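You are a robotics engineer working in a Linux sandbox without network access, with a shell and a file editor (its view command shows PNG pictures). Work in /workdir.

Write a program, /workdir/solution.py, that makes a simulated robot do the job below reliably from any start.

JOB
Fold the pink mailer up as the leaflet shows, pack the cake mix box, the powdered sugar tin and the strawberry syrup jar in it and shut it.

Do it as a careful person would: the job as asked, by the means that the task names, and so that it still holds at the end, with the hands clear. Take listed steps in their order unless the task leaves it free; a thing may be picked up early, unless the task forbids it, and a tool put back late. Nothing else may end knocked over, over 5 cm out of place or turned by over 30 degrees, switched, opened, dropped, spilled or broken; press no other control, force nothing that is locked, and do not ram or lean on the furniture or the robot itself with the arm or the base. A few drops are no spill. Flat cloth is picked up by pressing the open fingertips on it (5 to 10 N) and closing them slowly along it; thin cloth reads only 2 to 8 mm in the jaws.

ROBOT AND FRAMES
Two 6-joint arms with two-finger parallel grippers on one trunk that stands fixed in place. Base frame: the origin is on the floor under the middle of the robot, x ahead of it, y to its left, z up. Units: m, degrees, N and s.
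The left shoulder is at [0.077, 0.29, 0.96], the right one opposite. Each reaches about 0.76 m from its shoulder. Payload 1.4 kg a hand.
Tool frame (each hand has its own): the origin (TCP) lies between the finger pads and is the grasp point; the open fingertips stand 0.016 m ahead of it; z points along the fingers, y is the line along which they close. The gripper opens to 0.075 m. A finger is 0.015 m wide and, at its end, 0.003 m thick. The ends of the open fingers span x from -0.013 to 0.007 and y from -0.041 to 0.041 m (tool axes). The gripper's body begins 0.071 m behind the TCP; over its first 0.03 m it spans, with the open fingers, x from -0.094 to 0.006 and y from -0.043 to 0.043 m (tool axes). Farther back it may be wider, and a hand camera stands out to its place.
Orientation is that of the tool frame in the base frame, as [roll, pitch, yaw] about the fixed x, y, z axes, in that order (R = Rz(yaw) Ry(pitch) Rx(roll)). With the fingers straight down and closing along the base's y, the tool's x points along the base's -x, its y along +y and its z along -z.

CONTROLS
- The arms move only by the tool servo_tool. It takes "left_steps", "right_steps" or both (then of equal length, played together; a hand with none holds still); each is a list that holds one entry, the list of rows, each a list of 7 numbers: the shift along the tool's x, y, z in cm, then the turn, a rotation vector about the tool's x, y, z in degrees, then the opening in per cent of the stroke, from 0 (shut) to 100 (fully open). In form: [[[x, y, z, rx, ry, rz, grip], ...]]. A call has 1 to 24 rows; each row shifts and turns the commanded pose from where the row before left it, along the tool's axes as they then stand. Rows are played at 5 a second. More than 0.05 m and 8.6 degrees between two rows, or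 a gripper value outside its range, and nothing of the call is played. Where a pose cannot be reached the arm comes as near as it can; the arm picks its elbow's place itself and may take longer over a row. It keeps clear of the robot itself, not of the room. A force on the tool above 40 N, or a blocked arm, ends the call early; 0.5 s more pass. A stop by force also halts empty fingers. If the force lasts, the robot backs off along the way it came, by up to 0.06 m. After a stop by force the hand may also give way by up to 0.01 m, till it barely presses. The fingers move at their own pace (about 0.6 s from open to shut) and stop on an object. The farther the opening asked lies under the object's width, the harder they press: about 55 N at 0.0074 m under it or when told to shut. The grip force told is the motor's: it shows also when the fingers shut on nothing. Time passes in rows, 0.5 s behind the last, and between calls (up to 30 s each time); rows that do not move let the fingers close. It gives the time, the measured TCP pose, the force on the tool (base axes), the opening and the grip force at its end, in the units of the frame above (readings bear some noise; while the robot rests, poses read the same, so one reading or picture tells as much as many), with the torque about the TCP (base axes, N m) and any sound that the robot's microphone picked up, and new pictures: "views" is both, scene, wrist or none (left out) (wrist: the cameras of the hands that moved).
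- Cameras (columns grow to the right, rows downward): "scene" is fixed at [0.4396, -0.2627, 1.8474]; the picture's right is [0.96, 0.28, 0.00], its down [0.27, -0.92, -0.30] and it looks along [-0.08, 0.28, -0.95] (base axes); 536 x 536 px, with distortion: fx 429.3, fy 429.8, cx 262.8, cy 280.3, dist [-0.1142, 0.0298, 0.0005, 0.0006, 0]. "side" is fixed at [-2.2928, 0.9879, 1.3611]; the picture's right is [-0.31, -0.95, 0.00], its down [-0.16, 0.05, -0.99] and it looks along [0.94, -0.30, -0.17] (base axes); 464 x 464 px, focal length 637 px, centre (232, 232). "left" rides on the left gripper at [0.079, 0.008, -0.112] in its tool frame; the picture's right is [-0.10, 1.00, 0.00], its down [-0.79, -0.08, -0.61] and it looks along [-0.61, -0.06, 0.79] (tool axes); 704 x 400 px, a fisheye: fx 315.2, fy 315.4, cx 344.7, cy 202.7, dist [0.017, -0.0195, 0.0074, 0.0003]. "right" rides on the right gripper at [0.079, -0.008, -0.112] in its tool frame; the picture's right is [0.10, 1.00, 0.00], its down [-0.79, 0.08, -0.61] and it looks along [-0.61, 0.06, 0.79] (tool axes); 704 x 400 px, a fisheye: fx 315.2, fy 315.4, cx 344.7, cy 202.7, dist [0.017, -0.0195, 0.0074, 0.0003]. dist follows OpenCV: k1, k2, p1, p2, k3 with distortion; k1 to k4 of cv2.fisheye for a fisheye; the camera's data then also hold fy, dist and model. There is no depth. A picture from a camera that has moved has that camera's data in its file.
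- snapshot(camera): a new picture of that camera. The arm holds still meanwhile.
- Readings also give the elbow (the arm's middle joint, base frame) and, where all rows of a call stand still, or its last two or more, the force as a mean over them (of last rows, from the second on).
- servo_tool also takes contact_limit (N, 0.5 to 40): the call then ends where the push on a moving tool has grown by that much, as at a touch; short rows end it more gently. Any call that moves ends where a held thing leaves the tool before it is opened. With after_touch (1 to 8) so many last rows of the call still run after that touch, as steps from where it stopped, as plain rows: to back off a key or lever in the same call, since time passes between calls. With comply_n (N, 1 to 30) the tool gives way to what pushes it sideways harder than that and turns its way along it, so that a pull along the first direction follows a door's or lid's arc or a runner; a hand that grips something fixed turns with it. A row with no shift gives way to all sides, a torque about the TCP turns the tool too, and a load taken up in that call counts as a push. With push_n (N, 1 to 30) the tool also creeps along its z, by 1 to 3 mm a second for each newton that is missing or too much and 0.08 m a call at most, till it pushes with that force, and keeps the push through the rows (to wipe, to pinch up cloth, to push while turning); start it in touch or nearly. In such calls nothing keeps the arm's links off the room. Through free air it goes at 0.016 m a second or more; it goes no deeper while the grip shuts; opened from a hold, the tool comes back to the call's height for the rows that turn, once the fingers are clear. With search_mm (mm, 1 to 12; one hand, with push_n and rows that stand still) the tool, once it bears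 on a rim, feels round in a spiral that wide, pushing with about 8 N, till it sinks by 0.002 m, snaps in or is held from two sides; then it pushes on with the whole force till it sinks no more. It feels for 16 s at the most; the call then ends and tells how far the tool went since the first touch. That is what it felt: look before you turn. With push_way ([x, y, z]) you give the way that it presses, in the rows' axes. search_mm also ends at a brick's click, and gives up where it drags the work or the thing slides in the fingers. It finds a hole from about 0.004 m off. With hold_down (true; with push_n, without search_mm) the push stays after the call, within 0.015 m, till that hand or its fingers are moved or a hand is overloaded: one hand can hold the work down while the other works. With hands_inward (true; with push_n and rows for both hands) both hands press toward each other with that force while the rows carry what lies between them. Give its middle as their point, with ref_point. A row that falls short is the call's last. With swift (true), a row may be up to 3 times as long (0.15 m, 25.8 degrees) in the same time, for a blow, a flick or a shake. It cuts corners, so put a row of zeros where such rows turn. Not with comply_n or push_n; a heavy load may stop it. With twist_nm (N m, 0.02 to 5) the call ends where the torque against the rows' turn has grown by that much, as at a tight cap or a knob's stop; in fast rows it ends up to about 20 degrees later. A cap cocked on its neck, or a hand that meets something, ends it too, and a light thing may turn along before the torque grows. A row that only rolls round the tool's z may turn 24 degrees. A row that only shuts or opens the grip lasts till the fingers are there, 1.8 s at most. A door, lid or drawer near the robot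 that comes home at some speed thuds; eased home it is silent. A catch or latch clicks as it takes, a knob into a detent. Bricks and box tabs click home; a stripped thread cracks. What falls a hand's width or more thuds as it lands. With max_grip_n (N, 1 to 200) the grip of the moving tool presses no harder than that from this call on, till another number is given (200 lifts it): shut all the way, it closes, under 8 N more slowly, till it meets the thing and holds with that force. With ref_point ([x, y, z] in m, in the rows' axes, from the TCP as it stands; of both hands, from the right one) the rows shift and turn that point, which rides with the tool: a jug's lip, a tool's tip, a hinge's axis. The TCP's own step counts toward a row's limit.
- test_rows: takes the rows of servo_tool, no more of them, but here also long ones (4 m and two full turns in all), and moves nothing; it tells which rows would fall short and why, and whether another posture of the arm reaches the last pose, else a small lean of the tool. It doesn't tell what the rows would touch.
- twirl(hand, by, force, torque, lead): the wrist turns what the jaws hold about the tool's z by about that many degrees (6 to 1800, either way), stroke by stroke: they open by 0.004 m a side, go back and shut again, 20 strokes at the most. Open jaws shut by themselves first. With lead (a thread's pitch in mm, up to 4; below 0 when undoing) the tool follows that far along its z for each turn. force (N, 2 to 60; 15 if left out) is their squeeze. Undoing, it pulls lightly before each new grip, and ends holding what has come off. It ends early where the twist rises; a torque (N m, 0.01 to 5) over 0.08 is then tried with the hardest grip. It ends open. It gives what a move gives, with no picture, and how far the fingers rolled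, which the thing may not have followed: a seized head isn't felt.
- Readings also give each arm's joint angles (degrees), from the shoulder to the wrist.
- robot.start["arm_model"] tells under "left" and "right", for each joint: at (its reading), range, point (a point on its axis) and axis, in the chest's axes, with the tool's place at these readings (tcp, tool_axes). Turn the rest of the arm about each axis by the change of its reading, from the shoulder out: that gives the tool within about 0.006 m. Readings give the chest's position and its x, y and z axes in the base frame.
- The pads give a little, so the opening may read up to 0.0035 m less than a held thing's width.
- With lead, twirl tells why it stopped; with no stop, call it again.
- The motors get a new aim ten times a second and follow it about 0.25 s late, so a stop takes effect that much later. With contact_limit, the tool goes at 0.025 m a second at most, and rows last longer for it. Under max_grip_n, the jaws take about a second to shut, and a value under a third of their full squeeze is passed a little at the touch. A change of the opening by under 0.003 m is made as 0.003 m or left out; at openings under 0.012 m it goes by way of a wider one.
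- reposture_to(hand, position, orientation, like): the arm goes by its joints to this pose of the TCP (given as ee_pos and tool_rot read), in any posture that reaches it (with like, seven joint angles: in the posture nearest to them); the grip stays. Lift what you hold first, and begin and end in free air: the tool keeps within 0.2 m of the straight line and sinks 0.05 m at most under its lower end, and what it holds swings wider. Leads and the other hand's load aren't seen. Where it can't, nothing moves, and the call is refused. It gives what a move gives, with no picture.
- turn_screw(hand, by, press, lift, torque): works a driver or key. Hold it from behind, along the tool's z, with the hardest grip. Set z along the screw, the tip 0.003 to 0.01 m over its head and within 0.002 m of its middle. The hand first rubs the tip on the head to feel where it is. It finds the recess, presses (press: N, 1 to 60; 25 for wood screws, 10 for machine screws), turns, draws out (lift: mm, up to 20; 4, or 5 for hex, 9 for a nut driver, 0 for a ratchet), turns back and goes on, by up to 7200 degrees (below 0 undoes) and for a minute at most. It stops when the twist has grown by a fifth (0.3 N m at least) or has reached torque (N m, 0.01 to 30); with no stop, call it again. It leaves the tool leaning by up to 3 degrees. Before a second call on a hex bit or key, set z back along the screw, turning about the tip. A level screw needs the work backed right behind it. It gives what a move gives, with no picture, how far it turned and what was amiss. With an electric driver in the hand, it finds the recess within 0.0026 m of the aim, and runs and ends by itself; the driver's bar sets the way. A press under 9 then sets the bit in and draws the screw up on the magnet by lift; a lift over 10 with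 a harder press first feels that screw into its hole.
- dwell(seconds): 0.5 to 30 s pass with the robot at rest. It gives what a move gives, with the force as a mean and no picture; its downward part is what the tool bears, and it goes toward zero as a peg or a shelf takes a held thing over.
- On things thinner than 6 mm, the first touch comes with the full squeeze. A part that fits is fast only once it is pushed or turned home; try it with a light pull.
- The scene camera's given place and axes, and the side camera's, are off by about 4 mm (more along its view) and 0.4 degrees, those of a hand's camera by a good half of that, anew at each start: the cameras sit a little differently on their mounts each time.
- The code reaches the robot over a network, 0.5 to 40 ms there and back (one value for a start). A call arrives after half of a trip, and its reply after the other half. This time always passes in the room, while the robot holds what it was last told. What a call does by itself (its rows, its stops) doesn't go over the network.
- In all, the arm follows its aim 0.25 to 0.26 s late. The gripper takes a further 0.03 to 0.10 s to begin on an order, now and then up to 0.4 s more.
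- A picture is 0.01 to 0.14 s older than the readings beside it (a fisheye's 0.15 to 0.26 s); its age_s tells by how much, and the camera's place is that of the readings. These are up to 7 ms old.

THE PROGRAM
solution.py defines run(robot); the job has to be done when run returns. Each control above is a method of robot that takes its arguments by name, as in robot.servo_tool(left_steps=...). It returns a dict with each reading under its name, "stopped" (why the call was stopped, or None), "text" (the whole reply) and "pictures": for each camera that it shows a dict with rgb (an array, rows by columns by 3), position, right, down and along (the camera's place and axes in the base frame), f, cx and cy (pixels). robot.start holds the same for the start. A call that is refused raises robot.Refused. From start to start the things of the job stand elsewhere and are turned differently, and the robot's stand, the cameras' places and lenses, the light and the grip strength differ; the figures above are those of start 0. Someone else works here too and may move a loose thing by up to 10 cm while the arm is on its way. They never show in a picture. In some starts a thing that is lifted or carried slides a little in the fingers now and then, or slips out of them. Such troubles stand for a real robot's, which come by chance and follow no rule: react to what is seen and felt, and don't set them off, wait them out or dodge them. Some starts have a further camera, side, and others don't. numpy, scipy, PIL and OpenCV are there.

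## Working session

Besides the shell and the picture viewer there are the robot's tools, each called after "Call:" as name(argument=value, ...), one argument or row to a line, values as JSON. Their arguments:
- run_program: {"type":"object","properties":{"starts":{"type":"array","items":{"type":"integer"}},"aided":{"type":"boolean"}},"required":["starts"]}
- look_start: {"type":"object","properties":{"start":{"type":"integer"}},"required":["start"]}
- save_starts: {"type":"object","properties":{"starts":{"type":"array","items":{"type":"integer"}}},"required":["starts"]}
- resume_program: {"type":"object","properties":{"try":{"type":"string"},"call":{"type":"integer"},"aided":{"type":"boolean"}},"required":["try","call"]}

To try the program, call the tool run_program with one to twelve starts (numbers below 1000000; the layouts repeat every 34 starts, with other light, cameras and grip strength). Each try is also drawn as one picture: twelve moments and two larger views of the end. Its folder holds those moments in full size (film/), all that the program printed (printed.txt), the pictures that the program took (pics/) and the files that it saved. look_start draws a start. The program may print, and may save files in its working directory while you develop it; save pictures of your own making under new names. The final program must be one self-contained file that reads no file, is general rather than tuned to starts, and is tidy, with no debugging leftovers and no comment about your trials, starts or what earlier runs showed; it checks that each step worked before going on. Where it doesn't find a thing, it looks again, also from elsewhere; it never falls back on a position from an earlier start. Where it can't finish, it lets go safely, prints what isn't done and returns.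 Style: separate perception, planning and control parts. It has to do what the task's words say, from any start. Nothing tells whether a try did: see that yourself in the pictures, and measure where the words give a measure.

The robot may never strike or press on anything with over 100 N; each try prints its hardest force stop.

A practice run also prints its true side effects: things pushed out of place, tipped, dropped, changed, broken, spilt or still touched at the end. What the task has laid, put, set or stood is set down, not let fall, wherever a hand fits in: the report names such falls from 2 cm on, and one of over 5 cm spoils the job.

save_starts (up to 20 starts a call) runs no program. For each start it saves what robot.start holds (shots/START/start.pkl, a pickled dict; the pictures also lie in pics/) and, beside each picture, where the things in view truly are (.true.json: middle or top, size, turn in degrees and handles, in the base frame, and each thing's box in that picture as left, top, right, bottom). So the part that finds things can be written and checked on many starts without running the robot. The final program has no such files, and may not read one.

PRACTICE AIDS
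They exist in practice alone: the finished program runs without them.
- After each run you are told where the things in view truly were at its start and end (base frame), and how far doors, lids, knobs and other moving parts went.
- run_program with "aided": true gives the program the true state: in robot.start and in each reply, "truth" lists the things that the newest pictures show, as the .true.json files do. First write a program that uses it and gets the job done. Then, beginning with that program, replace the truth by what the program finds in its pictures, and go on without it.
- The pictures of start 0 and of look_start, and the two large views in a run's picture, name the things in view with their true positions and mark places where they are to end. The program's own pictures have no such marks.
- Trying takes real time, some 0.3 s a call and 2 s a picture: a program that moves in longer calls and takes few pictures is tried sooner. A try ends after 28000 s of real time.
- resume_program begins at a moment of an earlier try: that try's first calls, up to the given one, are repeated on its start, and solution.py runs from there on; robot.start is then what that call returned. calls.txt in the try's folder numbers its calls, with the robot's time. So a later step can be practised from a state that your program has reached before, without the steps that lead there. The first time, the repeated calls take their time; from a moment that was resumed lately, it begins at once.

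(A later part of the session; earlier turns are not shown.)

```bash
cd /workdir && cat src/b_robot.py src/i_control.py
```

```text
# ---------------------------------------------------------------------------------------------
# Model of the robot
# ---------------------------------------------------------------------------------------------

HANDS = ('left', 'right')
OTHER = {'left': 'right', 'right': 'left'}
MOUNT = {'left': np.array([60., 300, 960]), 'right': np.array([60., -300, 960])}
UPPER_ARM, FOREARM, WRIST = 264, np.array([245., 0, 60]), 74
FLANGE_TO_TOOL = np.array([[0, 0, 1.], [0, 1, 0], [-1, 0, 0]])
WRIST_TO_TCP = np.array([44, 0, 166.3])
LOW = np.radians([-148, -88, -88, -88, -88, -118])
HIGH = np.radians([148, 118, 85, 88, 88, 118])
DOWN = np.diag([-1., 1, -1])
CAMERA = np.array([79., 0, -112])       # in the tool frame
OPEN = 75
TABLE = 740
PLATE = np.array(list(product((20, 60, 100, 140), range(-360, 361, 40), [860], [24])))      # balls on the trunk's plate


def links(hand, q):
    """Frames of the shoulder, the elbow, the forearm's end, the two wrist links and the tool."""
    a = np.degrees(q)
    R = rz(a[0])
    shoulder = MOUNT[hand] + 20 * R[:, 0]
    upper = R @ ry(a[1])
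    elbow = shoulder + UPPER_ARM * upper[:, 2]
    fore = upper @ ry(a[2])
    end = elbow + fore @ FOREARM
    pitched = fore @ ry(a[3])
    centre = end + WRIST * pitched[:, 0]
    yawed = pitched @ rz(a[4])
    tool = yawed @ rx(a[5]) @ FLANGE_TO_TOOL
    return [frame(R, shoulder), frame(upper, elbow), frame(fore, end), frame(pitched, end),
            frame(yawed, centre), frame(tool, centre + tool @ WRIST_TO_TCP)]


def forward(hand, q):
    return links(hand, q)[-1]


def joints_for(hand, T):
    """Joint angles for a tool pose, and the room (degrees) that they leave to the limits."""
    R = T[:3, :3]
    centre = T[:3, 3] - R @ WRIST_TO_TCP - MOUNT[hand]
    swing = np.arctan2(centre[1], centre[0])
    W = rz(-np.degrees(swing)) @ R @ FLANGE_TO_TOOL.T
    pitch = np.arctan2(-W[2, 0], W[0, 0])
    x, z = np.hypot(centre[0], centre[1]) - 20 - WRIST * np.cos(pitch), centre[2] + WRIST * np.sin(pitch)
    fore, span = np.linalg.norm(FOREARM), np.hypot(x, z)
    bend = np.arccos(np.clip((span ** 2 - UPPER_ARM ** 2 - fore ** 2) / (2 * UPPER_ARM * fore), -1, 1))
    shoulder = np.arctan2(x, z) - np.arctan2(fore * np.sin(bend), UPPER_ARM + fore * np.cos(bend))
    elbow = bend - np.arctan2(FOREARM[0], FOREARM[2])
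    q = np.array([swing, shoulder, elbow, pitch - shoulder - elbow,
                  np.arcsin(np.clip(W[1, 0], -1, 1)), np.arctan2(-W[1, 2], W[1, 1])])
    return q, min(room_of(q), 7 + (UPPER_ARM + fore - span - 8) * 0.9)


def room_of(q):
    """Degrees to the nearest joint limit, a stretched elbow included."""
    return np.degrees(min((q - LOW).min(), (HIGH - q).min(), q[2] + np.arctan2(FOREARM[0], FOREARM[2]) - 0.2))


def joint_axes(hand, chain):
    """The direction of each joint's axis, and a point on it."""
    axes = np.array([chain[0][:3, 2], chain[0][:3, 1], chain[0][:3, 1], chain[0][:3, 1], chain[3][:3, 2], chain[4][:3, 0]])
    return axes, np.array([MOUNT[hand]] + [chain[i][:3, 3] for i in (0, 1, 2, 4, 4)])


def jacobian(hand, q):
    """Shift (mm) and turn (rad) of the tool for each radian of each joint."""
    chain = links(hand, q)
    axes, points = joint_axes(hand, chain)
    return np.vstack([np.cross(axes, chain[5][:3, 3] - points).T, axes.T])


def weight_torques(hand, q):
    """The torque (N mm) of the arm's own weight on each joint."""
    chain = links(hand, q)
    axes, points = joint_axes(hand, chain)
    centres = np.array([chain[1][:3, 3], chain[2][:3, 3], chain[4][:3, 3], apply(chain[5], (-40, 0, -100))])
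    borne = 9.8 * np.array([1.25, .97, .4, .7]) * (np.arange(4) >= np.array([0, 0, 1, 2, 3, 3])[:, None])
    levers = borne @ centres - borne.sum(1)[:, None] * points
    return levers[:, 0] * axes[:, 1] - levers[:, 1] * axes[:, 0]


def tip(y=0.0):
    """A point between the fingertips, in the tool frame."""
    return np.array([-3, y, 16.])


# Balls that cover an arm: link, centre, radius, and the finger that it rides on. The first ones,
# up to HAND_BALLS, lie within the finer outline of hand_points.
BALLS = np.array(
    [[5, x, s * y, z, r, s] for s in (1, -1)
     for x, y, z, r in [(-4, 4, 4, 8), (-12, 12, -24, 10), (-11, 24, -62, 14), (-93, 22, -61, 13)]] +
    [[5, -59, 45, -95, 14, 0], [5, -59, -45, -95, 14, 0], [5, 92, 0, -122, 16, 0], [5, 36, 0, -115, 13, 0],
     [5, -42, 0, -135, 30, 0], [4, 0, 0, 0, 38, 0], [3, 10, 0, 0, 54, 0], [3, 71, 0, 66, 41, 0],
     [2, -50, 0, -8, 40, 0], [2, -100, 0, -10, 33, 0], [2, -160, 0, -10, 34, 0], [2, -245, 0, -60, 45, 0]], float)
HAND_BALLS = 8
RADII = BALLS[:, 4]


def balls(chain, width):
    F = np.array(chain)[BALLS[:, 0].astype(int)]
    local = BALLS[:, 1:4] + np.outer(BALLS[:, 5], (0, width / 2, 0))
    return np.einsum('kij,kj->ki', F[:, :3, :3], local) + F[:, :3, 3]


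def _finger_points():
    points = []
    for z in (16, 8, 0, -9, -18, -28, -38, -48, -58):
        back = np.interp(-z, [-16, 38, 50], [-9, -57, -90])
        flare = np.interp(-z, [-16, 0, 20, 42, 58], [3, 7, 14, 28, 33])
        points += [(x, y, z) for x in np.linspace(back, 3, int((3 - back) / 12) + 1) for y in (0, flare)]
    return np.array(points)


FINGER = _finger_points()
PALM = np.array([(x, y, z) for x in np.linspace(-94, 5, 9) for y in np.linspace(-1, 1, 9) for z in (-62, -88)])


def hand_points(width):
    """Points on the two fingers and, after them, on the gripper's body, in the tool frame."""
    finger = FINGER + (0, width / 2, 0)
    palm = PALM * (1, 55, 1)
    palm[::2, 1] *= max(1, (width / 2 + 33) / 55)
    return np.vstack([finger, finger * (1, -1, 1), palm])
# ---------------------------------------------------------------------------------------------
# Control
# ---------------------------------------------------------------------------------------------

STIFFNESS = np.array([80, 80, 80, 10, 10, 10.]) * 1000      # N mm for each radian
BACKLASH = np.radians([.2, .12, .07, .08, .15, .04])
FRICTION = np.radians([.39, .5, .4, .85, .72, .8])
SAG = np.radians([0, -.15, -.2, 0, 0, 0])
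MAX_ROWS, ROW = 24, (49, 8.5)


class Stopped(Trouble):
    """A move ended before its last row."""


def read_pose(reply, hand):
    R = Rotation.from_euler('xyz', reply[hand + '_tool_rot'], degrees=True).as_matrix()
    return frame(R, np.array(reply[hand + '_ee_pos']) * 1000)


class Arm:
    """One arm: its readings, what it was last told, and the errors between readings and truth."""

    def __init__(self, hand, reply):
        self.hand = hand
        self.errors = np.zeros(15)          # joint offsets, shift of the base, shift and turn of the camera
        self.command = read_pose(reply, hand)
        self.sense = np.zeros(6)            # the way in which each joint last moved
        self.trim = np.zeros(6)
        self.holding = False                # while it is, the jaws are told to shut
        self.load = np.zeros((0, 3))        # points on what it carries, in the tool frame
        self.weight = 0.0
        self.read(reply)
        self.goal = Way(self.pose(), self.width)

    @property
    def offsets(self):
        return self.errors[:6]

    @property
    def base_error(self):
        return self.errors[6:9]

    def read(self, reply):
        self.q = joints_for(self.hand, read_pose(reply, self.hand))[0]
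        self.force = np.array(reply[self.hand + '_force'])
        self.width = reply[self.hand + '_gripper_width'] * 1000
        lag = joints_for(self.hand, self.command)[0] - self.q
        self.slack = BACKLASH * np.clip(1.5 * lag / self.friction(self.q), -1, 1)

    def pose_at(self, q, errors=None):
        errors = self.errors if errors is None else errors
        return shift(*errors[6:9]) @ forward(self.hand, q + errors[:6])

    def pose(self):
        """Where the tool truly is."""
        return self.pose_at(self.q - self.slack)

    def recalibrate(self, errors):
        """Takes on a new estimate of the errors; the arm's goal stays where it truly is."""
        q = self.joints(self.goal.pose)[0]
        self.errors = errors.copy()
        self.goal = replace(self.goal, pose=self.pose_at(q))

    def joints(self, pose):
        """The readings at which the tool truly has this pose, and their room to the limits."""
        q, room = joints_for(self.hand, shift(*-self.base_error) @ pose)
        q = q - self.offsets
        return q, min(room + 3, room_of(q))

    def friction(self, q, torques=0.0):
        """How far each joint trails its command; that grows with the load that it bears."""
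        return FRICTION + 0.13 * np.abs(weight_torques(self.hand, q) - torques) / STIFFNESS

    def torques(self, q, w):
        """What the joints must add to press as the waypoint asks and to bear the load."""
        force = w.force + (0, 0, self.weight)
        return jacobian(self.hand, q + self.offsets).T @ np.r_[force, np.cross(w.pose[:3, :3] @ w.at, w.force)]

    def aim(self, w):
        """The command that leads to a waypoint, led on by the joints' friction and by the force to be applied."""
        q = self.joints(w.pose)[0]
        sense = np.clip(self.sense + (q - self.joints(self.goal.pose)[0]) / np.radians(.15), -1, 1)
        self.trim[sense * self.sense <= 0] = 0
        self.sense, self.goal = sense, w
        torques = self.torques(q, w)
        lead = sense * (self.friction(q, torques) + BACKLASH) + SAG + self.trim + torques / STIFFNESS
        return forward(self.hand, np.clip(q + lead, LOW, HIGH))

    def rows(self, target, count):
        """So many rows that take the command to the target."""
        opening = 0 if self.holding else np.clip(self.goal.width / OPEN * 100, 0, 100)
        poses = [blend(self.command, target, t) for t in np.linspace(0, 1, count + 1)]
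        steps = [inverse(a) @ b for a, b in zip(poses, poses[1:])]
        self.command = target
        return [[round(float(v), 5) for v in (*step[:3, 3] / 10, *turn_vector(step[:3, :3]), opening)] for step in steps]

    def miss(self):
        """By how much the goal's working point is missed."""
        return apply(self.goal.pose, self.goal.at) - apply(self.pose(), self.goal.at)

    def force_for(self, miss):
        """The force that would make up for a miss of the working point."""
        J = jacobian(self.hand, self.q)
        J = J[:3] + np.cross(J[3:].T, self.goal.pose[:3, :3] @ self.goal.at).T
        return np.linalg.solve(J / STIFFNESS @ J.T, miss)

    def lean_into_error(self):
        """Sets the lead of each joint that stands off its goal so that the next row takes it there."""
        error = self.joints(self.goal.pose)[0] - (self.q - self.slack)
        off = np.abs(error) > np.radians([.12, .12, .15, .25, .25, .4])
        short = off & (error * self.sense > 0.9 * np.abs(error))
        self.trim[short] += np.clip(0.8 * error[short], -.015, .015)
        self.trim[off & ~short] = 0
        self.sense[off] = np.sign(error[off])

    def restart(self, command):
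        """Goes on from where the arm is, after a move that was not played to its end."""
        self.command, self.sense, self.trim = command, np.zeros(6), np.zeros(6)
        self.goal = Way(self.pose(), self.goal.width)


def blend_ways(a, b, t):
    return replace(b, pose=blend(a.pose, b.pose, t), width=a.width + (b.width - a.width) * t,
                   force=a.force + (b.force - a.force) * t, at=a.at + (b.at - a.at) * t)


class Rig:
    """Moves the arms along waypoints."""

    def __init__(self, robot):
        self.robot = robot
        self.reply = robot.start
        self.arms = {hand: Arm(hand, self.reply) for hand in HANDS}
        self.clicks = 0

    def move(self, paths, step=15, hold=0, views=None, carrying=False, **options):
        """Plays paths (hand -> waypoints) together, in rows of `step` mm, then `hold` rows at rest."""
        ways = {hand: w + w[-1:] * hold for hand, w in self._divide(paths, step).items()}
        done, count = 0, len(next(iter(ways.values())))
        while done < count:
            rows, served = {hand: [] for hand in ways}, []
            commands = {hand: self.arms[hand].command for hand in ways}
            while done < count and len(served) <= MAX_ROWS - 4:
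                aims = {hand: self.arms[hand].aim(path[done]) for hand, path in ways.items()}
                parts = int(max(max(np.divide(apart(self.arms[hand].command, aim), ROW)) for hand, aim in aims.items())) + 1
                for hand, aim in aims.items():
                    rows[hand] += self.arms[hand].rows(aim, parts)
                served += [done] * parts
                done += 1
            if views and done == count:
                options['views'] = views
            try:
                self._take(self.robot.servo_tool(**{hand + '_steps': [r] for hand, r in rows.items()}, **options), paths)
            except self.robot.Refused as refusal:
                for hand, command in commands.items():
                    self.arms[hand].restart(command)
                raise Stopped(str(refusal)) from refusal
            except Stopped as stop:
                # Card that springs off a finger is told like a lost load.
                let_go = re.search(r'row (\d+).*left the tool', str(stop))
                if carrying or not let_go:
                    raise
                done = served[np.clip(int(let_go[1]) - 1, 0, len(served) - 1)]

    def steer(self, hand, ways, beside=lambda w: {}, most=3.0, astray=20, **options):
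        """Takes a hand that works against card through the waypoints one by one, and makes up by up to
        `most` N for what it misses. `beside` gives the other hand's path for each waypoint."""
        arm, extra = self.arms[hand], np.zeros(3)
        for w in ways:
            w = replace(w, force=w.force + extra)
            self.move({hand: [w], **beside(w)}, **options)
            if np.linalg.norm(arm.miss()) > astray:
                raise Trouble('a hand is caught on something')
            extra = np.clip(extra + 0.6 * arm.force_for(arm.miss()), -most, most)
            self.trace(hand, extra)  # dev

    def _divide(self, paths, step):
        paths = {hand: [self.arms[hand].goal] + list(ways) for hand, ways in paths.items()}
        count = max(map(len, paths.values()))
        paths = {hand: ways + ways[-1:] * (count - len(ways)) for hand, ways in paths.items()}
        progress = [0]
        for k in range(count - 1):
            spans = [(*apart(w[k].pose, w[k + 1].pose), np.linalg.norm(w[k].force - w[k + 1].force)) for w in paths.values()]
            progress.append(progress[-1] + max((np.array(spans) / (step, min(0.3 * step, 6.5), 3)).max(), 1e-3))
        marks = np.linspace(0, progress[-1], int(np.ceil(progress[-1])) + 1)[1:]
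        places = [(min(int(p), count - 2), p) for p in np.interp(marks, progress, range(count))]
        return {hand: [blend_ways(w[k], w[k + 1], p - k) for k, p in places] for hand, w in paths.items()}

    def _take(self, reply, hands):
        self.reply = reply
        self.clicks += sum(line.count('click') for line in reply['text'].splitlines() if line.startswith('heard'))
        for arm in self.arms.values():
            arm.read(reply)
        if reply['stopped'] or 'short' in reply['text']:
            for hand in hands:
                self.arms[hand].restart(read_pose(reply, hand))
            raise Stopped(reply['stopped'] or 'a pose could not be reached')

    def picture(self, hand):
        return self.robot.snapshot(camera=hand)['pictures'][hand]

    def settle(self, hands, within=1.5, tries=3):
        """Works off what friction leaves between the hands and their goals."""
        for _ in range(tries):
            off = [hand for hand in hands if np.linalg.norm(self.arms[hand].miss()) > within]
            if not off:
                return
            for hand in off:
                self.arms[hand].lean_into_error()
            self.move({hand: [self.arms[hand].goal] for hand in off}, hold=1)

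    def grip(self, hand, width, force=200, hold=0):
        """Sets the jaws and leaves the arm as it is; gives the width that they reach. They open only on an arm that does not press."""
        arm = self.arms[hand]
        if width and arm.holding and arm.goal.force.any():
            self.move({hand: [arm.goal.moved(arm.goal.pose)]})
        arm.holding, arm.goal = width == 0, replace(arm.goal, width=width)
        arm.load, arm.weight = np.zeros((0, 3)), 0.0
        self.move({hand: [arm.goal]}, hold=hold, max_grip_n=force)
        for _ in range(3):
            if self.reply[hand + '_grip_force'] > 0.5 * min(force, 40) or abs(arm.width - width) < 2.5:
                break
            self.move({hand: [arm.goal]}, hold=1)
        if arm.holding:
            arm.goal = replace(arm.goal, width=arm.width)
        return arm.width
```

```bash
cd /workdir && cat src/f0_planning.py src/j_moves.py
```

```text
# ---------------------------------------------------------------------------------------------
# Planning: poses, clearance, routes
# ---------------------------------------------------------------------------------------------

@dataclass
class Way:
    """A waypoint of one hand."""
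    pose: np.ndarray
    width: float = 0
    force: np.ndarray = field(default_factory=lambda: np.zeros(3))     # pressed on the world, base axes
    at: np.ndarray = field(default_factory=tip)                        # where it acts, tool frame
    angles: dict = field(default_factory=dict)                         # creases as they then stand
    touch: tuple = ()                                                  # panels that the fingers may meet
    room: float = 12                                                   # the clearance that is ample here
    carry: np.ndarray = field(default_factory=lambda: np.eye(4))       # how the mailer has then been moved

    def moved(self, F, x=0, y=0, z=0):
        """The same waypoint, shifted along the axes of frame F and without force."""
        return replace(self, pose=shift(*F[:3, :3] @ (x, y, z)) @ self.pose, force=np.zeros(3))

    def pressing(self, F, force, at=None):
        return replace(self, force=F[:3, :3] @ np.array(force, float), at=self.at if at is None else at)


def way(F, point, camera, lean=(0, 0), width=0, finger=0, **more):
    """Fingers down at a point of frame F. The camera lies toward the heading `camera`, and the hand's
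    top leans by `lean` toward x and y. `finger` picks the tip that is placed: 1, -1, or 0 for the middle."""
    at = tip(finger * width / 2)
    R = turn((-lean[1], lean[0], 0)) @ rz(camera + 180) @ DOWN
    return Way(F @ frame(R, np.array(point) - R @ at), width, at=at, **more)


class Stance:
    """An arm at a waypoint, with what is needed to measure its clearance."""

    def __init__(self, arm, w):
        q, self.room = arm.joints(w.pose)
        self.pose, self.width, self.load, self.spare = w.pose, w.width, arm.load, max(w.room - 12, 0) / 2
        self.true = balls(links(arm.hand, q + arm.offsets), w.width) + arm.base_error
        if w.force.any():
            q = q + arm.torques(q, w) / STIFFNESS
            self.room = min(self.room, room_of(q) + 2)
        self.read = balls(links(arm.hand, q), w.width)

    def ease(self):
        """Room to the joint limits and to the trunk's plate: 1 is ample, 0 is none."""
        over = np.concatenate([self.read, self.true])[:, ::2] - (160, 868)
        plate = np.where(over.max(1) > 0, np.hypot(*np.maximum(over, 0).T), over.max(1)) - np.tile(RADII, 2)
        return min(self.room / 7, (plate.min() + 4) / 14)

    def clearance(self, mailer, blocks=(), touch=(), wanted=12):
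        """Room to the table, the mailer and the blocks, in parts of what is wanted."""
        hand = hand_points(self.width)
        points = np.vstack([apply(self.pose, np.vstack([hand, self.load])), self.true[HAND_BALLS:]])
        radii = np.r_[np.zeros(len(hand) + len(self.load)), RADII[HAND_BALLS:]]
        frames = np.array(list(mailer.frames().values()) + [b.pose for b in blocks])
        edges = np.concatenate([EDGES] + [[b.edges] for b in blocks])
        middle, half = np.array([(CARD / 2, 0)] * len(EDGES) + [(b.size[2] / 2,) * 2 for b in blocks]).T[:, :, None]
        local = (points - frames[:, None, :3, 3]) @ frames[:, :3, :3]
        beside = (local[..., :2] @ edges[..., :2].transpose(0, 2, 1) + edges[:, None, :, 2]).max(-1)
        gaps = np.hypot(beside.clip(0), (np.abs(local[..., 2] - middle) - half).clip(0)) - radii
        height = points[:, 2] - radii - TABLE - CARD
        if touch:
            fingers = np.arange(len(points)) < (len(hand) if 'palm' in touch else 2 * len(FINGER))
            flat = (frames[:, 2, 2] > 0.99) & (np.abs(frames[:, 2, 3] - TABLE) < 10)
            met = [i for i, name in enumerate(NAMES + [b.name for b in blocks]) if name in touch or (flat[i] and name in PANELS)]
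            gaps[np.ix_(met, fingers)] = np.inf
            height[fingers] += np.where(hand[fingers[:len(hand)], 2] > -20, np.inf, 4)
        return min(gaps.min() - 3, height.min()) / wanted


def arms_gap(one, other):
    """Room between stances of the two arms, as the controller reckons it and as it truly is."""
    least = np.inf
    for side in ('read', 'true'):
        a, b = (np.vstack([getattr(s, side) for s in stances]) for stances in (one, other))
        least = min(least, (cdist(a, b) - np.tile(RADII, len(one))[:, None] - np.tile(RADII, len(other))).min())
    return (least + 3 - one[0].spare - other[0].spare) / 15


PARKED = {hand: way(np.eye(4), (250, 400 * s, 980), 180 + 20 * s) for hand, s in zip(HANDS, SIDES)}


class Option:
    """One way of making a move: its cost, the hand, and how its waypoints follow from the mailer."""

    def __init__(self, cost, hand, make, *args):
        self.cost, self.hand, self.make, self.args = cost, hand, make, args

    def ways(self, mailer):
        return self.make(mailer, *self.args)


@dataclass
class Plan:
    """The options that were chosen, one a hand. Its value is the room that they leave, less their cost."""
    value: float
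    options: tuple = ()

    def ways(self, mailer):
        return {option.hand: option.ways(mailer) for option in self.options}


class Planner:
    """Rates and chooses ways for the arms among the mailer and the blocks."""

    def __init__(self, arms):
        self.arms = arms
        self.mailer = None
        self.blocks = []
        self.table = None       # lines round the part of the table that things were seen to stand on
        self.keeper = None      # the hand that keeps hold of the mailer
        self.floor = -0.6       # the least value of a plan

    def block(self, name):
        return next(b for b in self.blocks if b.name == name)

    def supposing(self, **changes):
        planner = copy(self)
        vars(planner).update(changes)
        return planner

    def rate(self, hand, ways, beat=-np.inf):
        """The least room along the waypoints (1 at most), and their stances. Gives up below `beat`."""
        stances, worst = [], 1.0
        for w in ways:
            stances.append(Stance(self.arms[hand], w))
            worst = min(worst, stances[-1].ease())
            if worst <= beat:
                return worst, stances
        for w, stance in zip(ways, stances):
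            mailer = Mailer(w.carry @ self.mailer.pose, {**self.mailer.angles, **w.angles})
            worst = min(worst, stance.clearance(mailer, self.blocks, w.touch, w.room))
            if worst <= beat:
                break
        return worst, stances

    def best(self, options, beside=(), floor=None, rated=None):
        """The plan of the best option. `beside` are stances of the other arm; `rated` keeps ratings from call to call."""
        plan = Plan(self.floor if floor is None else floor)
        if self.keeper and not beside:
            beside = [Stance(self.arms[self.keeper], self.arms[self.keeper].goal)]
        for option in sorted(options, key=lambda o: o.cost):
            if 1 - option.cost <= plan.value:
                break
            if option.hand == self.keeper:
                continue
            if rated is None:
                room, stances = self.rate(option.hand, option.ways(self.mailer), plan.value + option.cost)
            else:
                if option not in rated:
                    rated[option] = self.rate(option.hand, option.ways(self.mailer), plan.value + option.cost)
                room, stances = rated[option]
            if beside and room - option.cost > plan.value:
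                room = min(room, arms_gap(stances, beside))
            if room - option.cost > plan.value:
                plan = Plan(room - option.cost, (option,))
        return plan

    def best_pair(self, workers, helpers):
        """The plan of the best of the workers' options together with one of the helpers' for the other hand."""
        ranked, rated, plan = [], {}, Plan(self.floor)
        for option in workers:
            room, stances = self.rate(option.hand, option.ways(self.mailer), self.floor + option.cost)
            ranked.append((room - option.cost, option, stances))
        for own, option, stances in sorted(ranked, key=lambda r: -r[0]):
            if own <= plan.value:
                break
            helps = self.best([o for o in helpers if o.hand != option.hand], stances, plan.value, rated)
            if helps.options:
                plan = Plan(min(own, helps.value), (option, *helps.options))
        return plan

    def route(self, goals, attempt=0):
        """Waypoints that take the hands in `goals` there through free air: hand -> list, of equal lengths."""
        rng = np.random.default_rng(attempt)
        for extra, wanted in ((4, 30),) * (attempt > 0) + ((0, 20), (3, 14), (6, 10), (10, 6)):
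            nodes = {hand: self._stops(hand, goals.get(hand), extra, rng) for hand in HANDS}
            legs = {}
            path = self._search(nodes, lambda a, b: self._free(nodes, legs, a, b, wanted))
            if path:
                return {hand: [w for a, b in zip(path, path[1:]) for w in legs[hand, a[k], b[k]][0]]
                        for k, hand in enumerate(HANDS) if hand in goals}
        raise Trouble('no free route for the arms')

    def _stops(self, hand, goal, extra, rng):
        """Joint angles and widths of the start, the goal and places to pass by."""
        arm = self.arms[hand]
        ends = [arm.goal] + ([goal] if goal else [])
        passes = []
        if goal:
            for end in ends:
                passes += [end.moved(np.eye(4), z=60), end.moved(end.pose, z=-60), end.moved(end.pose, z=-50).moved(np.eye(4), z=110)]
            passes.append(replace(PARKED[hand], width=goal.width))
            for k in range(extra):
                near = blend(ends[k % 2].pose, PARKED[hand].pose, rng.uniform(0, 0.7))
                passes.append(Way(shift(*rng.normal((0, 0, 50), 50)) @ near, ends[k % 2].width))
        stops = [(*arm.joints(w.pose), w.width) for w in ends + passes]
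        return [(q, width) for k, (q, room, width) in enumerate(stops) if k < len(ends) or room > 3]

    @staticmethod
    def _search(nodes, free):
        """Shortest path over pairs of stops; legs are tested only when they are about to be used."""
        Q = [np.array([q for q, _ in nodes[hand]]) for hand in HANDS]
        cost = [np.abs((q[:, None] - q) * (1, 1, 1, .6, .6, .4)).max(-1) for q in Q]
        pairs = list(product(*(range(len(q)) for q in Q)))
        goal = tuple(min(1, len(q) - 1) for q in Q)

        def length(a, b):
            parts = [cost[k][a[k], b[k]] for k in (0, 1)]
            return max(parts) + 0.3 * min(parts) + 0.05

        queue, seen = [(0, 0, [(0, 0)])], set()
        while queue:
            _, gone, path = heappop(queue)
            if path[-1] in seen or (len(path) > 1 and not free(*path[-2:])):
                continue
            if path[-1] == goal:
                return path
            seen.add(path[-1])
            for pair in pairs:
                if pair not in seen:
                    far = gone + length(path[-1], pair)
                    heappush(queue, (far + length(pair, goal), far, path + [pair]))
        return None

    def _free(self, nodes, legs, a, b, wanted, count=12):
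        for k, hand in enumerate(HANDS):
            if (hand, a[k], b[k]) not in legs:
                arm, (qa, wa), (qb, wb) = self.arms[hand], nodes[hand][a[k]], nodes[hand][b[k]]
                ways = [Way(arm.pose_at(qa + (qb - qa) * t), wa + (wb - wa) * t) for t in np.linspace(0, 1, count + 1)]
                stances = [Stance(arm, w) for w in ways]
                ok = True
                if a[k] != b[k]:
                    rooms = [min(s.ease() * 2, s.clearance(self.mailer, self.blocks, (), wanted)) for s in stances]
                    ok = self._keeps(rooms, a[k] == 0, b[k] == 1)
                legs[hand, a[k], b[k]] = ways[1:], stances, ok
        (_, left, left_ok), (_, right, right_ok) = (legs[hand, a[k], b[k]] for k, hand in enumerate(HANDS))
        gaps = [arms_gap([one], [other]) * 15 / wanted for one, other in zip(left, right)] if left_ok and right_ok else None
        return bool(gaps) and self._keeps(gaps, a == (0, 0), all(k == min(1, len(nodes[hand]) - 1) for k, hand in zip(b, HANDS)))

    @staticmethod
    def _keeps(rooms, from_start, to_goal):
        """Whether a leg keeps its room; next to the route's ends it may have as little as they have."""
        needed = np.ones(len(rooms))
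        fade = np.linspace(0, 1.5, len(rooms))
        if from_start:
            needed = np.minimum(needed, rooms[0] - 0.1 + fade)
        if to_goal:
            needed = np.minimum(needed, rooms[-1] - 0.1 + fade[::-1])
        return bool((np.array(rooms) >= needed).all())
# ---------------------------------------------------------------------------------------------
# Control: the moves
# ---------------------------------------------------------------------------------------------

class Hands:
    """Makes the planned moves, each after a look from right above its place."""

    def __init__(self, rig):
        self.rig, self.arms, self.move = rig, rig.arms, rig.move
        self.planner = Planner(rig.arms)
        self.eyes = Eyes(rig, self.planner)

    @property
    def mailer(self):
        return self.planner.mailer

    def go(self, goals, **options):
        """Takes the hands to their goals through free air, by another route if the first one is cut short."""
        for attempt in range(3):
            try:
                return self.move(self.planner.route(goals, attempt), step=40, hold=2, **options)
            except Stopped:
                if attempt == 2 or self.rig.reply['stopped']:
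                    raise

    def reach(self, paths):
        """Goes to the first waypoints, with an idle hand out of the way of them all."""
        goals = {hand: ways[0] for hand, ways in paths.items()}
        for hand, ways in paths.items():
            other = self.arms[OTHER[hand]]
            if other.hand not in (*paths, self.planner.keeper) and arms_gap(self.planner.rate(hand, ways)[1], [Stance(other, other.goal)]) < 3:
                goals[other.hand] = PARKED[other.hand]
        self.go(goals)

    def watch(self, target, **wish):
        """Pictures of the place at `target`, taken with the hands that are free."""
        paths = viewing_plan(self.planner, target, **wish).ways(self.mailer)
        if paths:
            self.reach(paths)
        return [self.eyes.view(hand) for hand in paths]

    def survey(self, *loose):
        """Looks at the mailer, from other sides if need be. The `loose` creases may stand at any angle."""
        for swing, pitch, far in ((0, 8, 340), (25, 20, 400), (-25, 0, 400), (0, 15, 470)):
            views = self.watch(apply(self.mailer.pose, (0, 15, 25)), swing=swing, pitch=pitch, far=far)
            if views and self.eyes.follow(views, loose):
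< truncated lines 298-419 >
...ress), tip(inner * down.width / 3))]}, step=6)
        held = self.rig.grip(hand, 0, squeeze)
        self.note('shut', E, hand)  # dev
        pivot = E @ shift(*apply(inverse(E) @ arm.pose(), tip(inner * held / 2))[:2], CARD)

        def rolled(angle, force):
            pose = pivot @ frame(rx(-angle)) @ inverse(pivot) @ down.pose
            return Way(pose).pressing(E, (0, 0, -force), tip(inner * (held / 2 + 8)))

        reached = 0
        for angles in ((5, 16), np.linspace(25, top, 3)):
            if arm.width > PANELS[name].length - 14:
                self.move({hand: [rolled(a, np.interp(a, [20, 60], [press, 0.6 * press])) for a in angles]}, step=14, hold=2 * (reached > 0))
                reached = angles[-1]
        self.note('top %d' % reached, E, hand)  # dev
        self.move({hand: [rolled(0.45 * reached, 0.5 * press), rolled(0.4 * reached, 0)]}, step=20)
        width = min(OPEN, max(held + 8, 20))
        self.rig.grip(hand, width)
        self.move({hand: [replace(rolled(0.3 * reached, 0), width=width).moved(E, z=60)]}, step=20)
        self.eyes.expect({name: max(0.45 * (reached - 12), 0)}, 8)

    def scoop(self, name, crush=0):
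        """Folds a lifted panel well past upright while the other hand holds the blank down."""
        (hand, ways), (other, holding) = self.approach(scoop_plan, name).items()
        E, hold, press, last = self.mailer.crease(name), holding[2], -holding[1].force[2], ways[-1].angles[name]
        self.move({hand: [ways[1].moved(E, z=8)], other: [hold.moved(E, z=9)]})
        self.rig.settle([hand], 2)
        self.rig.settle([other], 4, 2)
        self.note('above', E, hand, other)  # dev
        self.move({hand: [ways[1]], other: [hold, holding[1]]}, step=8)
        self.move({hand: [ways[1].moved(E, y=7), ways[2]]}, step=8)
        self.move({hand: ways[3:], other: [replace(hold, force=np.r_[-0.6 * w.force[:2], -press]) for w in ways[3:]]}, step=12, hold=4)
        self.note('fold', E, hand, other, truth=1)  # dev
        back = [replace(w.moved(E), width=48) for w in ways[:1:-1] if w.angles[name] > 86]
        back = {hand: back + [back[-1].moved(E, y=-6, z=55)]}
        if crush:
            self.move({hand: [ways[-1].pressing(E, (0, 1.5, -9))]})
            self.move({other: [hold, holding[0]]}, step=20)
            self.overfold(hand, crush)
            self.move(back, step=20)
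        else:
            self.move({**back, other: [hold.pressing(E, (0, 0, -8))]}, step=25)
            self.move({other: [hold, holding[0]]}, step=20)
        self.eyes.expect({name: 87 if crush else 0.59 * (last - 12)}, 6)

    def overfold(self, hand, force):
        """The other hand joins the one that has folded the front wall, and each presses it down with this force."""
        E, pressed, other = self.mailer.crease('front'), self.arms[hand].goal, OTHER[hand]
        self.eyes.expect({'front': 138}, 6)
        plan = overfold_plan(self.planner.supposing(keeper=hand), -np.sign(apply(inverse(E), pressed.pose[:3, 3])[0]))
        if not plan.options:
            raise Trouble('the second hand does not reach the front wall')
        over, touch, down = plan.ways(self.mailer)[other]
        self.go({other: over})
        self.move({other: [touch.moved(E, z=8)]})
        self.rig.settle([other], 2)
        for part in (0.5, 1):
            self.move({other: [blend_ways(touch, down, part * force / 28).pressing(E, (0, 0, -part * force))],
                       hand: [pressed.moved(E, y=0.2 * part * force, z=-0.4 * part * force).pressing(E, (0, 0, -part * force))]}, step=8, hold=int(4 * part))
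        self.note('crush %d' % force, E, hand, other, truth=1)  # dev
        self.move({other: [touch, over.moved(E, y=-6, z=15)], hand: [pressed]}, step=20)
        self.go({other: PARKED[other]})
        self.eyes.expect({('front ear', side): -20 for side in SIDES}, 10)

    def front_ear(self, side):
        """Sweeps a front ear round while the other hand holds the front wall."""
        (hand, ways), (other, holding) = self.approach(front_ear_plan, side).items()
        M, name = self.mailer.pose, ('front ear', side)
        self.move({hand: [ways[1]], other: [holding[1]]})
        self.rig.settle([other], 2)
        if self.rig.grip(other, 0, 30) < 1.2:
            raise Trouble('the jaws missed the front wall')
        self.move({other: [replace(holding[1], width=0).pressing(M, (0, 0, -6))]})
        self.move({hand: ways[2:-1]}, step=15, hold=4)
        self.note('sweep', M, hand, other, truth=1)  # dev
        self.move({hand: [w.moved(M) for w in ways[-3:-7:-1]] + [ways[-6].moved(M, z=55)]}, step=25)
        self.move({other: [replace(holding[1], width=0)]})
        self.rig.grip(other, 50)
        self.move({other: [holding[0]]}, step=20)
        self.eyes.expect({name: 0.59 * (ways[-2].angles[name] - 12)}, 6)

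    def crank(self):
        """Raises the back wall by its ear, and keeps hold of it."""
        (hand, ways), = self.approach(crank_plan).items()
        M, arm = self.mailer.pose, self.arms[hand]
        self.move({hand: [ways[1]]})
        self.rig.settle([hand], 2)
        if self.rig.grip(hand, 0, hold=1) < 1.2:
            raise Trouble('the jaws missed the back ear')
        self.note('gripped', M, hand)  # dev
        rise, press = ([replace(w, width=0) for w in part] for part in (ways[2:-5], ways[-5:]))
        self.move({hand: rise}, step=14)
        self.note('cranked', M, hand, truth=1)  # dev
        drift = shift(*(apply(arm.pose(), tip()) - apply(arm.goal.pose, tip()))[:2])
        press = [replace(w, pose=drift @ w.pose) for w in press]
        self.move({hand: [press[0].pressing(M, (0, -1, -6))]})
        self.rig.grip(hand, 0, 9, hold=2)
        for w in press[1:]:
            self.move({hand: [w]}, step=5, hold=2)
        self.move({hand: [press[-1]]}, hold=3)
        self.note('stop', M, hand, truth=1)  # dev
        self.rig.grip(hand, 0, hold=2)
        self.planner.keeper = hand
        self.eyes.pushed(10, 4, 1, drift @ M)
        self.eyes.expect(press[-1].angles, 5)

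    def tilt_back(self, angle):
        """Turns the hand that holds a back ear till the back wall stands at this angle."""
        hand, M = self.planner.keeper, self.mailer.pose
        pose = M @ about(rx(angle - self.mailer.angle('back')), (0, 66.5, CARD / 2)) @ inverse(M) @ self.arms[hand].pose()
        self.move({hand: [Way(pose).pressing(M, (0, 0, -8), apply(inverse(pose) @ M, (apply(inverse(M), pose[:3, 3])[0], 25, 0)))]}, step=6)
        self.eyes.pushed(3, 1)
        self.eyes.expect({'back': angle}, 4)

    def back_ear(self, side, last):
        """Bends a back ear that stands out too far inward again."""
        (hand, ways), = self.approach(back_ear_plan, side, last).items()
        M = self.mailer.pose
        self.move({hand: ways[1:]}, step=12, hold=2)
        self.note('bent', M, hand, truth=1)  # dev
        self.move({hand: [w.moved(M) for w in ways[:2:-1]] + [ways[3].moved(M, y=-30, z=50)]}, step=20)
        self.eyes.expect({('back ear', side): 86}, 6)

    def roll(self, side):
        """Rolls a side over its ears while the other hand holds the mailer down."""
        (hand, ways), = self.approach(roll_plan, side).items()
        M, holder = self.mailer.pose, self.planner.keeper
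        self.move({hand: [ways[1]]})
        self.rig.settle([hand], 2)
        hold = self.arms[holder].goal
        hold = replace(hold, at=apply(inverse(hold.pose) @ M, (-side * 85, 20, 0)))

        def holding(w):
            return {holder: [replace(hold, force=np.r_[-0.5 * w.force[:2], -14])]}

        self.move({hand: ways[2:5], **holding(ways[4])}, step=8, max_grip_n=200)
        self.eyes.expect({('outer', side): 60, ('inner', side): 60}, 25)
        self.rig.steer(hand, ways[5:-2], holding, step=8)
        lowered = ways[-3].moved(M, z=ways[-2].pose[2, 3] - ways[-3].pose[2, 3])
        self.move({hand: [lowered, ways[-2]], holder: [hold.pressing(M, (0, 0, -8))]}, step=4, hold=3)
        self.note('closed', M, hand, holder, truth=1)  # dev
        self.seat(hand, side)

    def reseat(self, side):
        """Goes astride a side that is rolled but not locked, and seats it."""
        (hand, ways), = self.approach(seat_plan, side).items()
        self.move({hand: [ways[1]]}, step=10, hold=1, contact_limit=12)
        self.seat(hand, side)

    def seat(self, hand, side):
        """Squeezes a rolled side till its tabs stand over their slots, and presses it down till both click."""
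        arm, clicks = self.arms[hand], self.rig.clicks
        if abs(arm.miss()[2]) > 10 or not 6 < self.rig.grip(hand, 0, 35) < 12:
            raise Trouble('the side is not between the jaws')
        off = apply(inverse(self.mailer.pose) @ arm.pose(), tip())[0] - side * 104.5
        self.eyes.pushed(5, 2, 1, self.mailer.pose @ shift(off))
        self.eyes.expect({('outer', side): 90, ('rim', side): 70, ('inner', side): 108}, 4)

        def press(force):
            ways = [astride(self.mailer, side, height, arm.goal.width, n) for height, n in ((15, 4), (13, force))]
            self.move({hand: ways}, step=4, hold=1)
            self.note('pressed', self.mailer.pose, hand, truth=2)  # dev
            self.move({hand: [astride(self.mailer, side, 17, arm.goal.width)]})

        for squeeze, force in ((5, 21), (7, 24), (4, 27), (5, 29)):
            self.rig.grip(hand, 0, 35)
            self.rig.grip(hand, 0, squeeze)
            press(force)
            self.rig.grip(hand, 14 if self.rig.clicks == clicks else 30)
            press(force)
            if self.rig.clicks - clicks >= 2:
                break
        self.move({hand: [astride(self.mailer, side, 25, 30)]})

    def take_over(self, side):
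        """A hand takes hold of a rolled side, and the other one lets go."""
        hand, holder = HANDS[side > 0], self.planner.keeper
        if apart(self.arms[hand].pose(), astride(self.mailer, side, 25, 13).pose)[0] > 15:
            self.move({hand: self.approach(seat_plan, side)[hand][1:]}, step=10)
        self.move({hand: [astride(self.mailer, side, 25, 13)]})
        if self.rig.grip(hand, 0) < 5:
            raise Trouble('the jaws missed the side')
        if holder:
            self.let_go(holder)
        self.planner.keeper = hand

    def transfer(self, good, plan):
        """Carries a good as planned."""
        hand, (over, take, *planned) = self.hover(plan, good)
        arm, level = self.arms[hand], np.eye(4)
        self.move({hand: [blend_ways(over, take, 0.5), take.moved(level, z=12)]}, hold=1)
        self.rig.settle([hand], 3)
        self.move({hand: [take]}, step=6, hold=1)
        self.rig.settle([hand], 2)
        held = self.rig.grip(hand, 0, 14)
        self.note('taken', good.pose, hand)  # dev
        if abs(held - good.size[0]) > 8:
            raise Trouble(f'the jaws missed the {good.name}')
        slip, grasp = inverse(take.pose) @ arm.pose(), inverse(take.pose) @ good.pose

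        def due():
            return [replace(w, pose=w.pose @ slip, width=held) for w in plan.ways(self.mailer)[hand][2:]]

        self.planner.blocks.remove(good)
        try:
            arm.weight = WEIGHT[good.name]
            self.move({hand: [replace(take.moved(level, z=45), width=held)]}, carrying=True)
            arm.load = apply(inverse(take.pose), good.corners())
            self.go({hand: due()[0]}, carrying=True)
            self.eyes.follow([self.eyes.view(hand)])
            above, lower, put = due()
            self.move({hand: [lower]}, hold=1, carrying=True)
            self.rig.settle([hand], 2)
            self.move({hand: [put.moved(level, z=5)]}, step=8, hold=1, carrying=True)
            self.rig.settle([hand], 2)
            self.move({hand: [put.moved(level, z=-1)]}, step=3, hold=1, carrying=True)
            self.note('put', self.mailer.pose, hand)  # dev
        finally:
            good.pose = self.resting(arm.pose() @ inverse(slip) @ grasp)
            self.planner.blocks.append(good)
        self.rig.grip(hand, planned[-1].width)
        self.move({hand: [replace(w, width=arm.goal.width) for w in (lower, above)]})

    def resting(self, pose):
        """The pose of a good once it stands on what is under it."""
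        board, place = self.planner.block('board'), pose[:3, 3]
        height = (board.size[2] if outside(apply(inverse(board.pose), place), board.edges) < 0 else
                  CARD if outside(apply(inverse(self.mailer.pose), place), EDGES[0]) < 0 else 0)
        return poses_of([place_of(pose)], TABLE + height)[0]

    def wing(self, side):
        """Folds a wing flat onto the lid, so that it springs back no farther than upright."""
        (hand, ways), (other, holding) = self.approach(wing_plan, side).items()
        M = self.mailer.pose
        self.move({hand: [ways[1]], other: [holding[1]]}, hold=1)
        self.rig.settle([other], 2)
        self.rig.grip(other, 0, 30)
        hold = self.arms[other].goal
        self.move({hand: ways[2:-1], other: [replace(hold, force=np.r_[-0.5 * w.force[:2], -10]) for w in ways[2:-1]]}, step=12, hold=3)
        self.note('sweep', M, hand, other, truth=1)  # dev
        self.move({hand: [w.moved(M) for w in ways[-3:-6:-1]] + ways[-1:]}, step=20)
        self.move({other: [hold]})
        self.rig.grip(other, holding[0].width)
        self.move({other: [holding[0]]}, step=20)
        self.eyes.expect({('wing', side): 90}, 6)
        self.eyes.expect({'lid': self.mailer.angle('lid')}, 4)

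    def shut(self):
        """Bends the flap, swings the lid down and tucks the flap in behind the front wall."""
        plan = lid_plan(self.planner)
        if not plan.options:
            raise Trouble('the hands do not reach the flap')
        (other, turning), = self.approach(lambda _: Plan(plan.value, plan.options[:1])).items()
        hand, ways, M = OTHER[other], plan.options[1].ways(self.mailer), self.mailer.pose
        self.move({other: [turning[1]]}, hold=1)
        self.rig.settle([other], 2)
        if self.rig.grip(other, 0) < 1.2:
            raise Trouble('the jaws missed the flap')
        self.move({other: turning[2:-2]}, step=15, hold=2)
        self.note('twist', M, other, truth=1)  # dev
        self.eyes.expect(turning[-3].angles, 5)
        self.go({hand: ways[0]})
        self.move({hand: [ways[1]]}, hold=1, max_grip_n=200)
        self.rig.settle([hand], 2)
        self.move({hand: [ways[2]], other: [turning[-3].moved(M)]}, step=6, hold=1)
        self.rig.grip(other, turning[-2].width)
        self.move({other: turning[-1:]}, step=20)
        self.note('alone', M, hand, other, truth=1)  # dev
        self.go({other: PARKED[other]})
        for part in [ways[3:5], ways[5:7], ways[7:9]] + [[w] for w in ways[9:-1] + [ways[-2].pressing(M, (0, 0, -15))]]:
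            self.move({hand: part}, step=8, hold=1)
            self.note('tuck', M, hand, truth=1)  # dev
        self.move({hand: [ways[-2].moved(M), ways[-1]]})
        self.eyes.expect({'lid': 90, 'flap': 90}, 3)
```

```bash
cd /workdir && sed -n 42,172p src/j_moves.py
```

```text
    def survey(self, *loose):
        """Looks at the mailer, from other sides if need be. The `loose` creases may stand at any angle."""
        for swing, pitch, far in ((0, 8, 340), (25, 20, 400), (-25, 0, 400), (0, 15, 470)):
            views = self.watch(apply(self.mailer.pose, (0, 15, 25)), swing=swing, pitch=pitch, far=far)
            if views and self.eyes.follow(views, loose):
                return views
        raise Trouble('the mailer is not to be seen')

    def approach(self, planning, *args):
        """Plans a move, goes to where it begins and looks from there. Gives each hand's waypoints as they then are due."""
        for attempt in range(4):
            plan = planning(self.planner, *args)
            if not plan.options:
                raise Trouble('the hands do not reach there')
            planned = plan.ways(self.mailer)
            self.note('%s%s %.2f' % (planning.__name__[:-5], ''.join(h[0].upper() for h in planned), plan.value), *[w[1] for w in planned.values()])  # dev
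            self.reach(planned)
            seen = self.eyes.follow([self.eyes.view(hand) for hand in planned])
            due = plan.ways(self.mailer)
            if not seen and attempt == 0:
                self.survey()
            elif all(max(np.divide(apart(a.pose, b.pose), (15, 8))) < 1 for hand in due for a, b in zip(planned[hand], due[hand])):
                return due
        raise Trouble('the mailer does not stay in its place')

    def let_go(self, hand):
        """Takes the force off, opens the jaws a little and draws them back till they are clear."""
        arm = self.arms[hand]
        if self.planner.keeper == hand:
            self.planner.keeper = None
        self.move({hand: [Way(arm.pose(), arm.goal.width)]})
        self.rig.grip(hand, min(OPEN, max(arm.width + 12, 28)))
        here = arm.goal
        ends = [here.moved(here.pose, z=-back).moved(np.eye(4), z=up) for back, up in ((40, 0), (60, 0), (80, 0), (25, 45), (60, 30), (0, 70))]
        end = max(ends, key=lambda w: self.planner.rate(hand, [replace(w, room=20)])[0])
        self.move({hand: [here.moved(here.pose, z=-20), end]}, step=20)

    def withdraw(self, hands=None):
        """Frees the hands that are near things; without `hands`, all but one that keeps hold of the mailer."""
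        for hand in hands or [h for h in HANDS if h != self.planner.keeper]:
            arm = self.arms[hand]
            if arm.holding or Stance(arm, Way(arm.pose(), arm.width)).clearance(self.mailer, self.planner.blocks, (), 20) < 1:
                try:
                    self.let_go(hand)
                except Stopped:
                    pass
        self.eyes.pushed(8, 3, 2)

    def slide(self, paths, press):
        """Presses shut fingertips on a flat thing and takes it along. The arms are soft, so they pull the harder the more they lag."""
        level = np.eye(4)
        self.move({hand: [ways[1].moved(level, z=8)] for hand, ways in paths.items()})
        self.rig.settle(list(paths), 4, 2)
        self.move({hand: [ways[1].moved(level), ways[1].pressing(level, (0, 0, -press))] for hand, ways in paths.items()}, step=10)
        landed, pulls = {hand: self.arms[hand].miss() for hand in paths}, {}
        for hand, ways in paths.items():
            along = apply(ways[-2].pose, tip()) - apply(ways[1].pose, tip())
            pulls[hand] = 0.55 * press * along / max(np.linalg.norm(along), 10)
        for attempt in range(5):
            self.move({hand: [w.pressing(level, pulls[hand] - (0, 0, press)) for w in ways[-2 if attempt else 2:-1]] for hand, ways in paths.items()}, step=10, hold=1)
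            lags = {hand: (self.arms[hand].miss() - landed[hand]) * (1, 1, 0) for hand in paths}
            self.note('lag ' + ' '.join('%s%s' % (vec(lags[h]), vec(pulls[h])) for h in paths))  # dev
            if max(map(np.linalg.norm, lags.values())) < 3.5:
                break
            for hand, lag in lags.items():
                pull = pulls[hand] + 0.12 * lag
                pulls[hand] = pull * min(1, press / (np.linalg.norm(pull) + 1e-6))
        ends = {hand: ways[-2].moved(level, *-lags[hand]) for hand, ways in paths.items()}
        self.move({hand: [w.pressing(level, (0, 0, -press)), w, w.moved(level, z=45)] for hand, w in ends.items()}, step=15)

    def drag(self, target):
        """Slides the mailer with both hands."""
        self.slide(self.approach(drag_plan, target), DRAG_PRESS)
        self.eyes.pushed(10, 4, 0.5, target)

    def hover(self, plan, block):
        """Goes to where a one-handed move on a thing begins, and looks whether it still stands there. Gives the hand and its waypoints."""
        if not plan.options:
            raise Trouble(f'the hands do not reach the {block.name}')
        (hand, planned), = plan.ways(self.mailer).items()
        self.note('%s %s %.2f' % (plan.options[0].make.__name__[:-5] + hand[0].upper(), block.name, plan.value), planned[1], planned[-1])  # dev
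        self.reach({hand: planned})
        if self.eyes.find(block, [self.eyes.view(hand)], 15, 8) <= SURE and block.name != 'board':
            raise Trouble(f'the {block.name} is no longer in its place')
        return hand, plan.ways(self.mailer)[hand]

    def shove(self, by):
        """Shifts the board, with all that stands on it."""
        hand, ways = self.hover(shove_plan(self.planner, by), self.planner.block('board'))
        self.slide({hand: ways}, BOARD_PRESS)
        for block in riders(self.planner):
            block.pose = shift(*by) @ block.pose

    def nudge(self, good, plan):
        """Turns the cake box with a push."""
        hand, (over, start, end) = self.hover(plan, good)
        self.move({hand: [start.moved(good.pose, z=20)]}, hold=1)
        self.rig.settle([hand], 3)
        self.move({hand: [start, end]}, step=8, hold=1)
        self.move({hand: [blend_ways(end, start, 0.3).moved(good.pose), over]}, step=20)

    def carry(self, target):
        """Slides the mailer by a rolled side."""
        hand = self.planner.keeper
        if not hand:
            (hand, ways), = self.approach(carry_plan, target).items()
            self.move({hand: [ways[1]]}, hold=1)
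            self.rig.settle([hand], 2)
            self.rig.grip(hand, 0)
        arm, M = self.arms[hand], self.mailer.pose
        grasp = inverse(M) @ arm.pose()
        self.move({hand: [Way(blend(M, target, t) @ shift(z=1) @ grasp) for t in np.linspace(0, 1, 5)] + [Way(target @ grasp)]}, step=12, hold=1)
        self.eyes.pushed(5, 3, 0.5, arm.pose() @ inverse(grasp))
        if not self.planner.keeper:
            self.let_go(hand)

    def pinch_lift(self, name):
        """Takes a flat panel from crease to edge and tips it up, so that its edge stays off the table."""
        (hand, ways), = self.approach(pinch_lift_plan, name).items()
        press, squeeze = (15, 10) if kind(name) == 'back ear' else (18, 12)
        arm, down, E, top = self.arms[hand], ways[1], self.mailer.crease(name), ways[-1].angles[name]
        self.move({hand: [down.moved(E, z=9)]})
        self.rig.settle([hand])
        self.note('above', E, hand)  # dev
        inner = np.sign(down.at[1])
        self.move({hand: [down, down.pressing(E, (0, 0, -0.6 * press), tip(8 * inner)),
                          down.pressing(E, (0, 0, -press), tip(inner * down.width / 3))]}, step=6)
        held = self.rig.grip(hand, 0, squeeze)
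        self.note('shut', E, hand)  # dev
        pivot = E @ shift(*apply(inverse(E) @ arm.pose(), tip(inner * held / 2))[:2], CARD)
```

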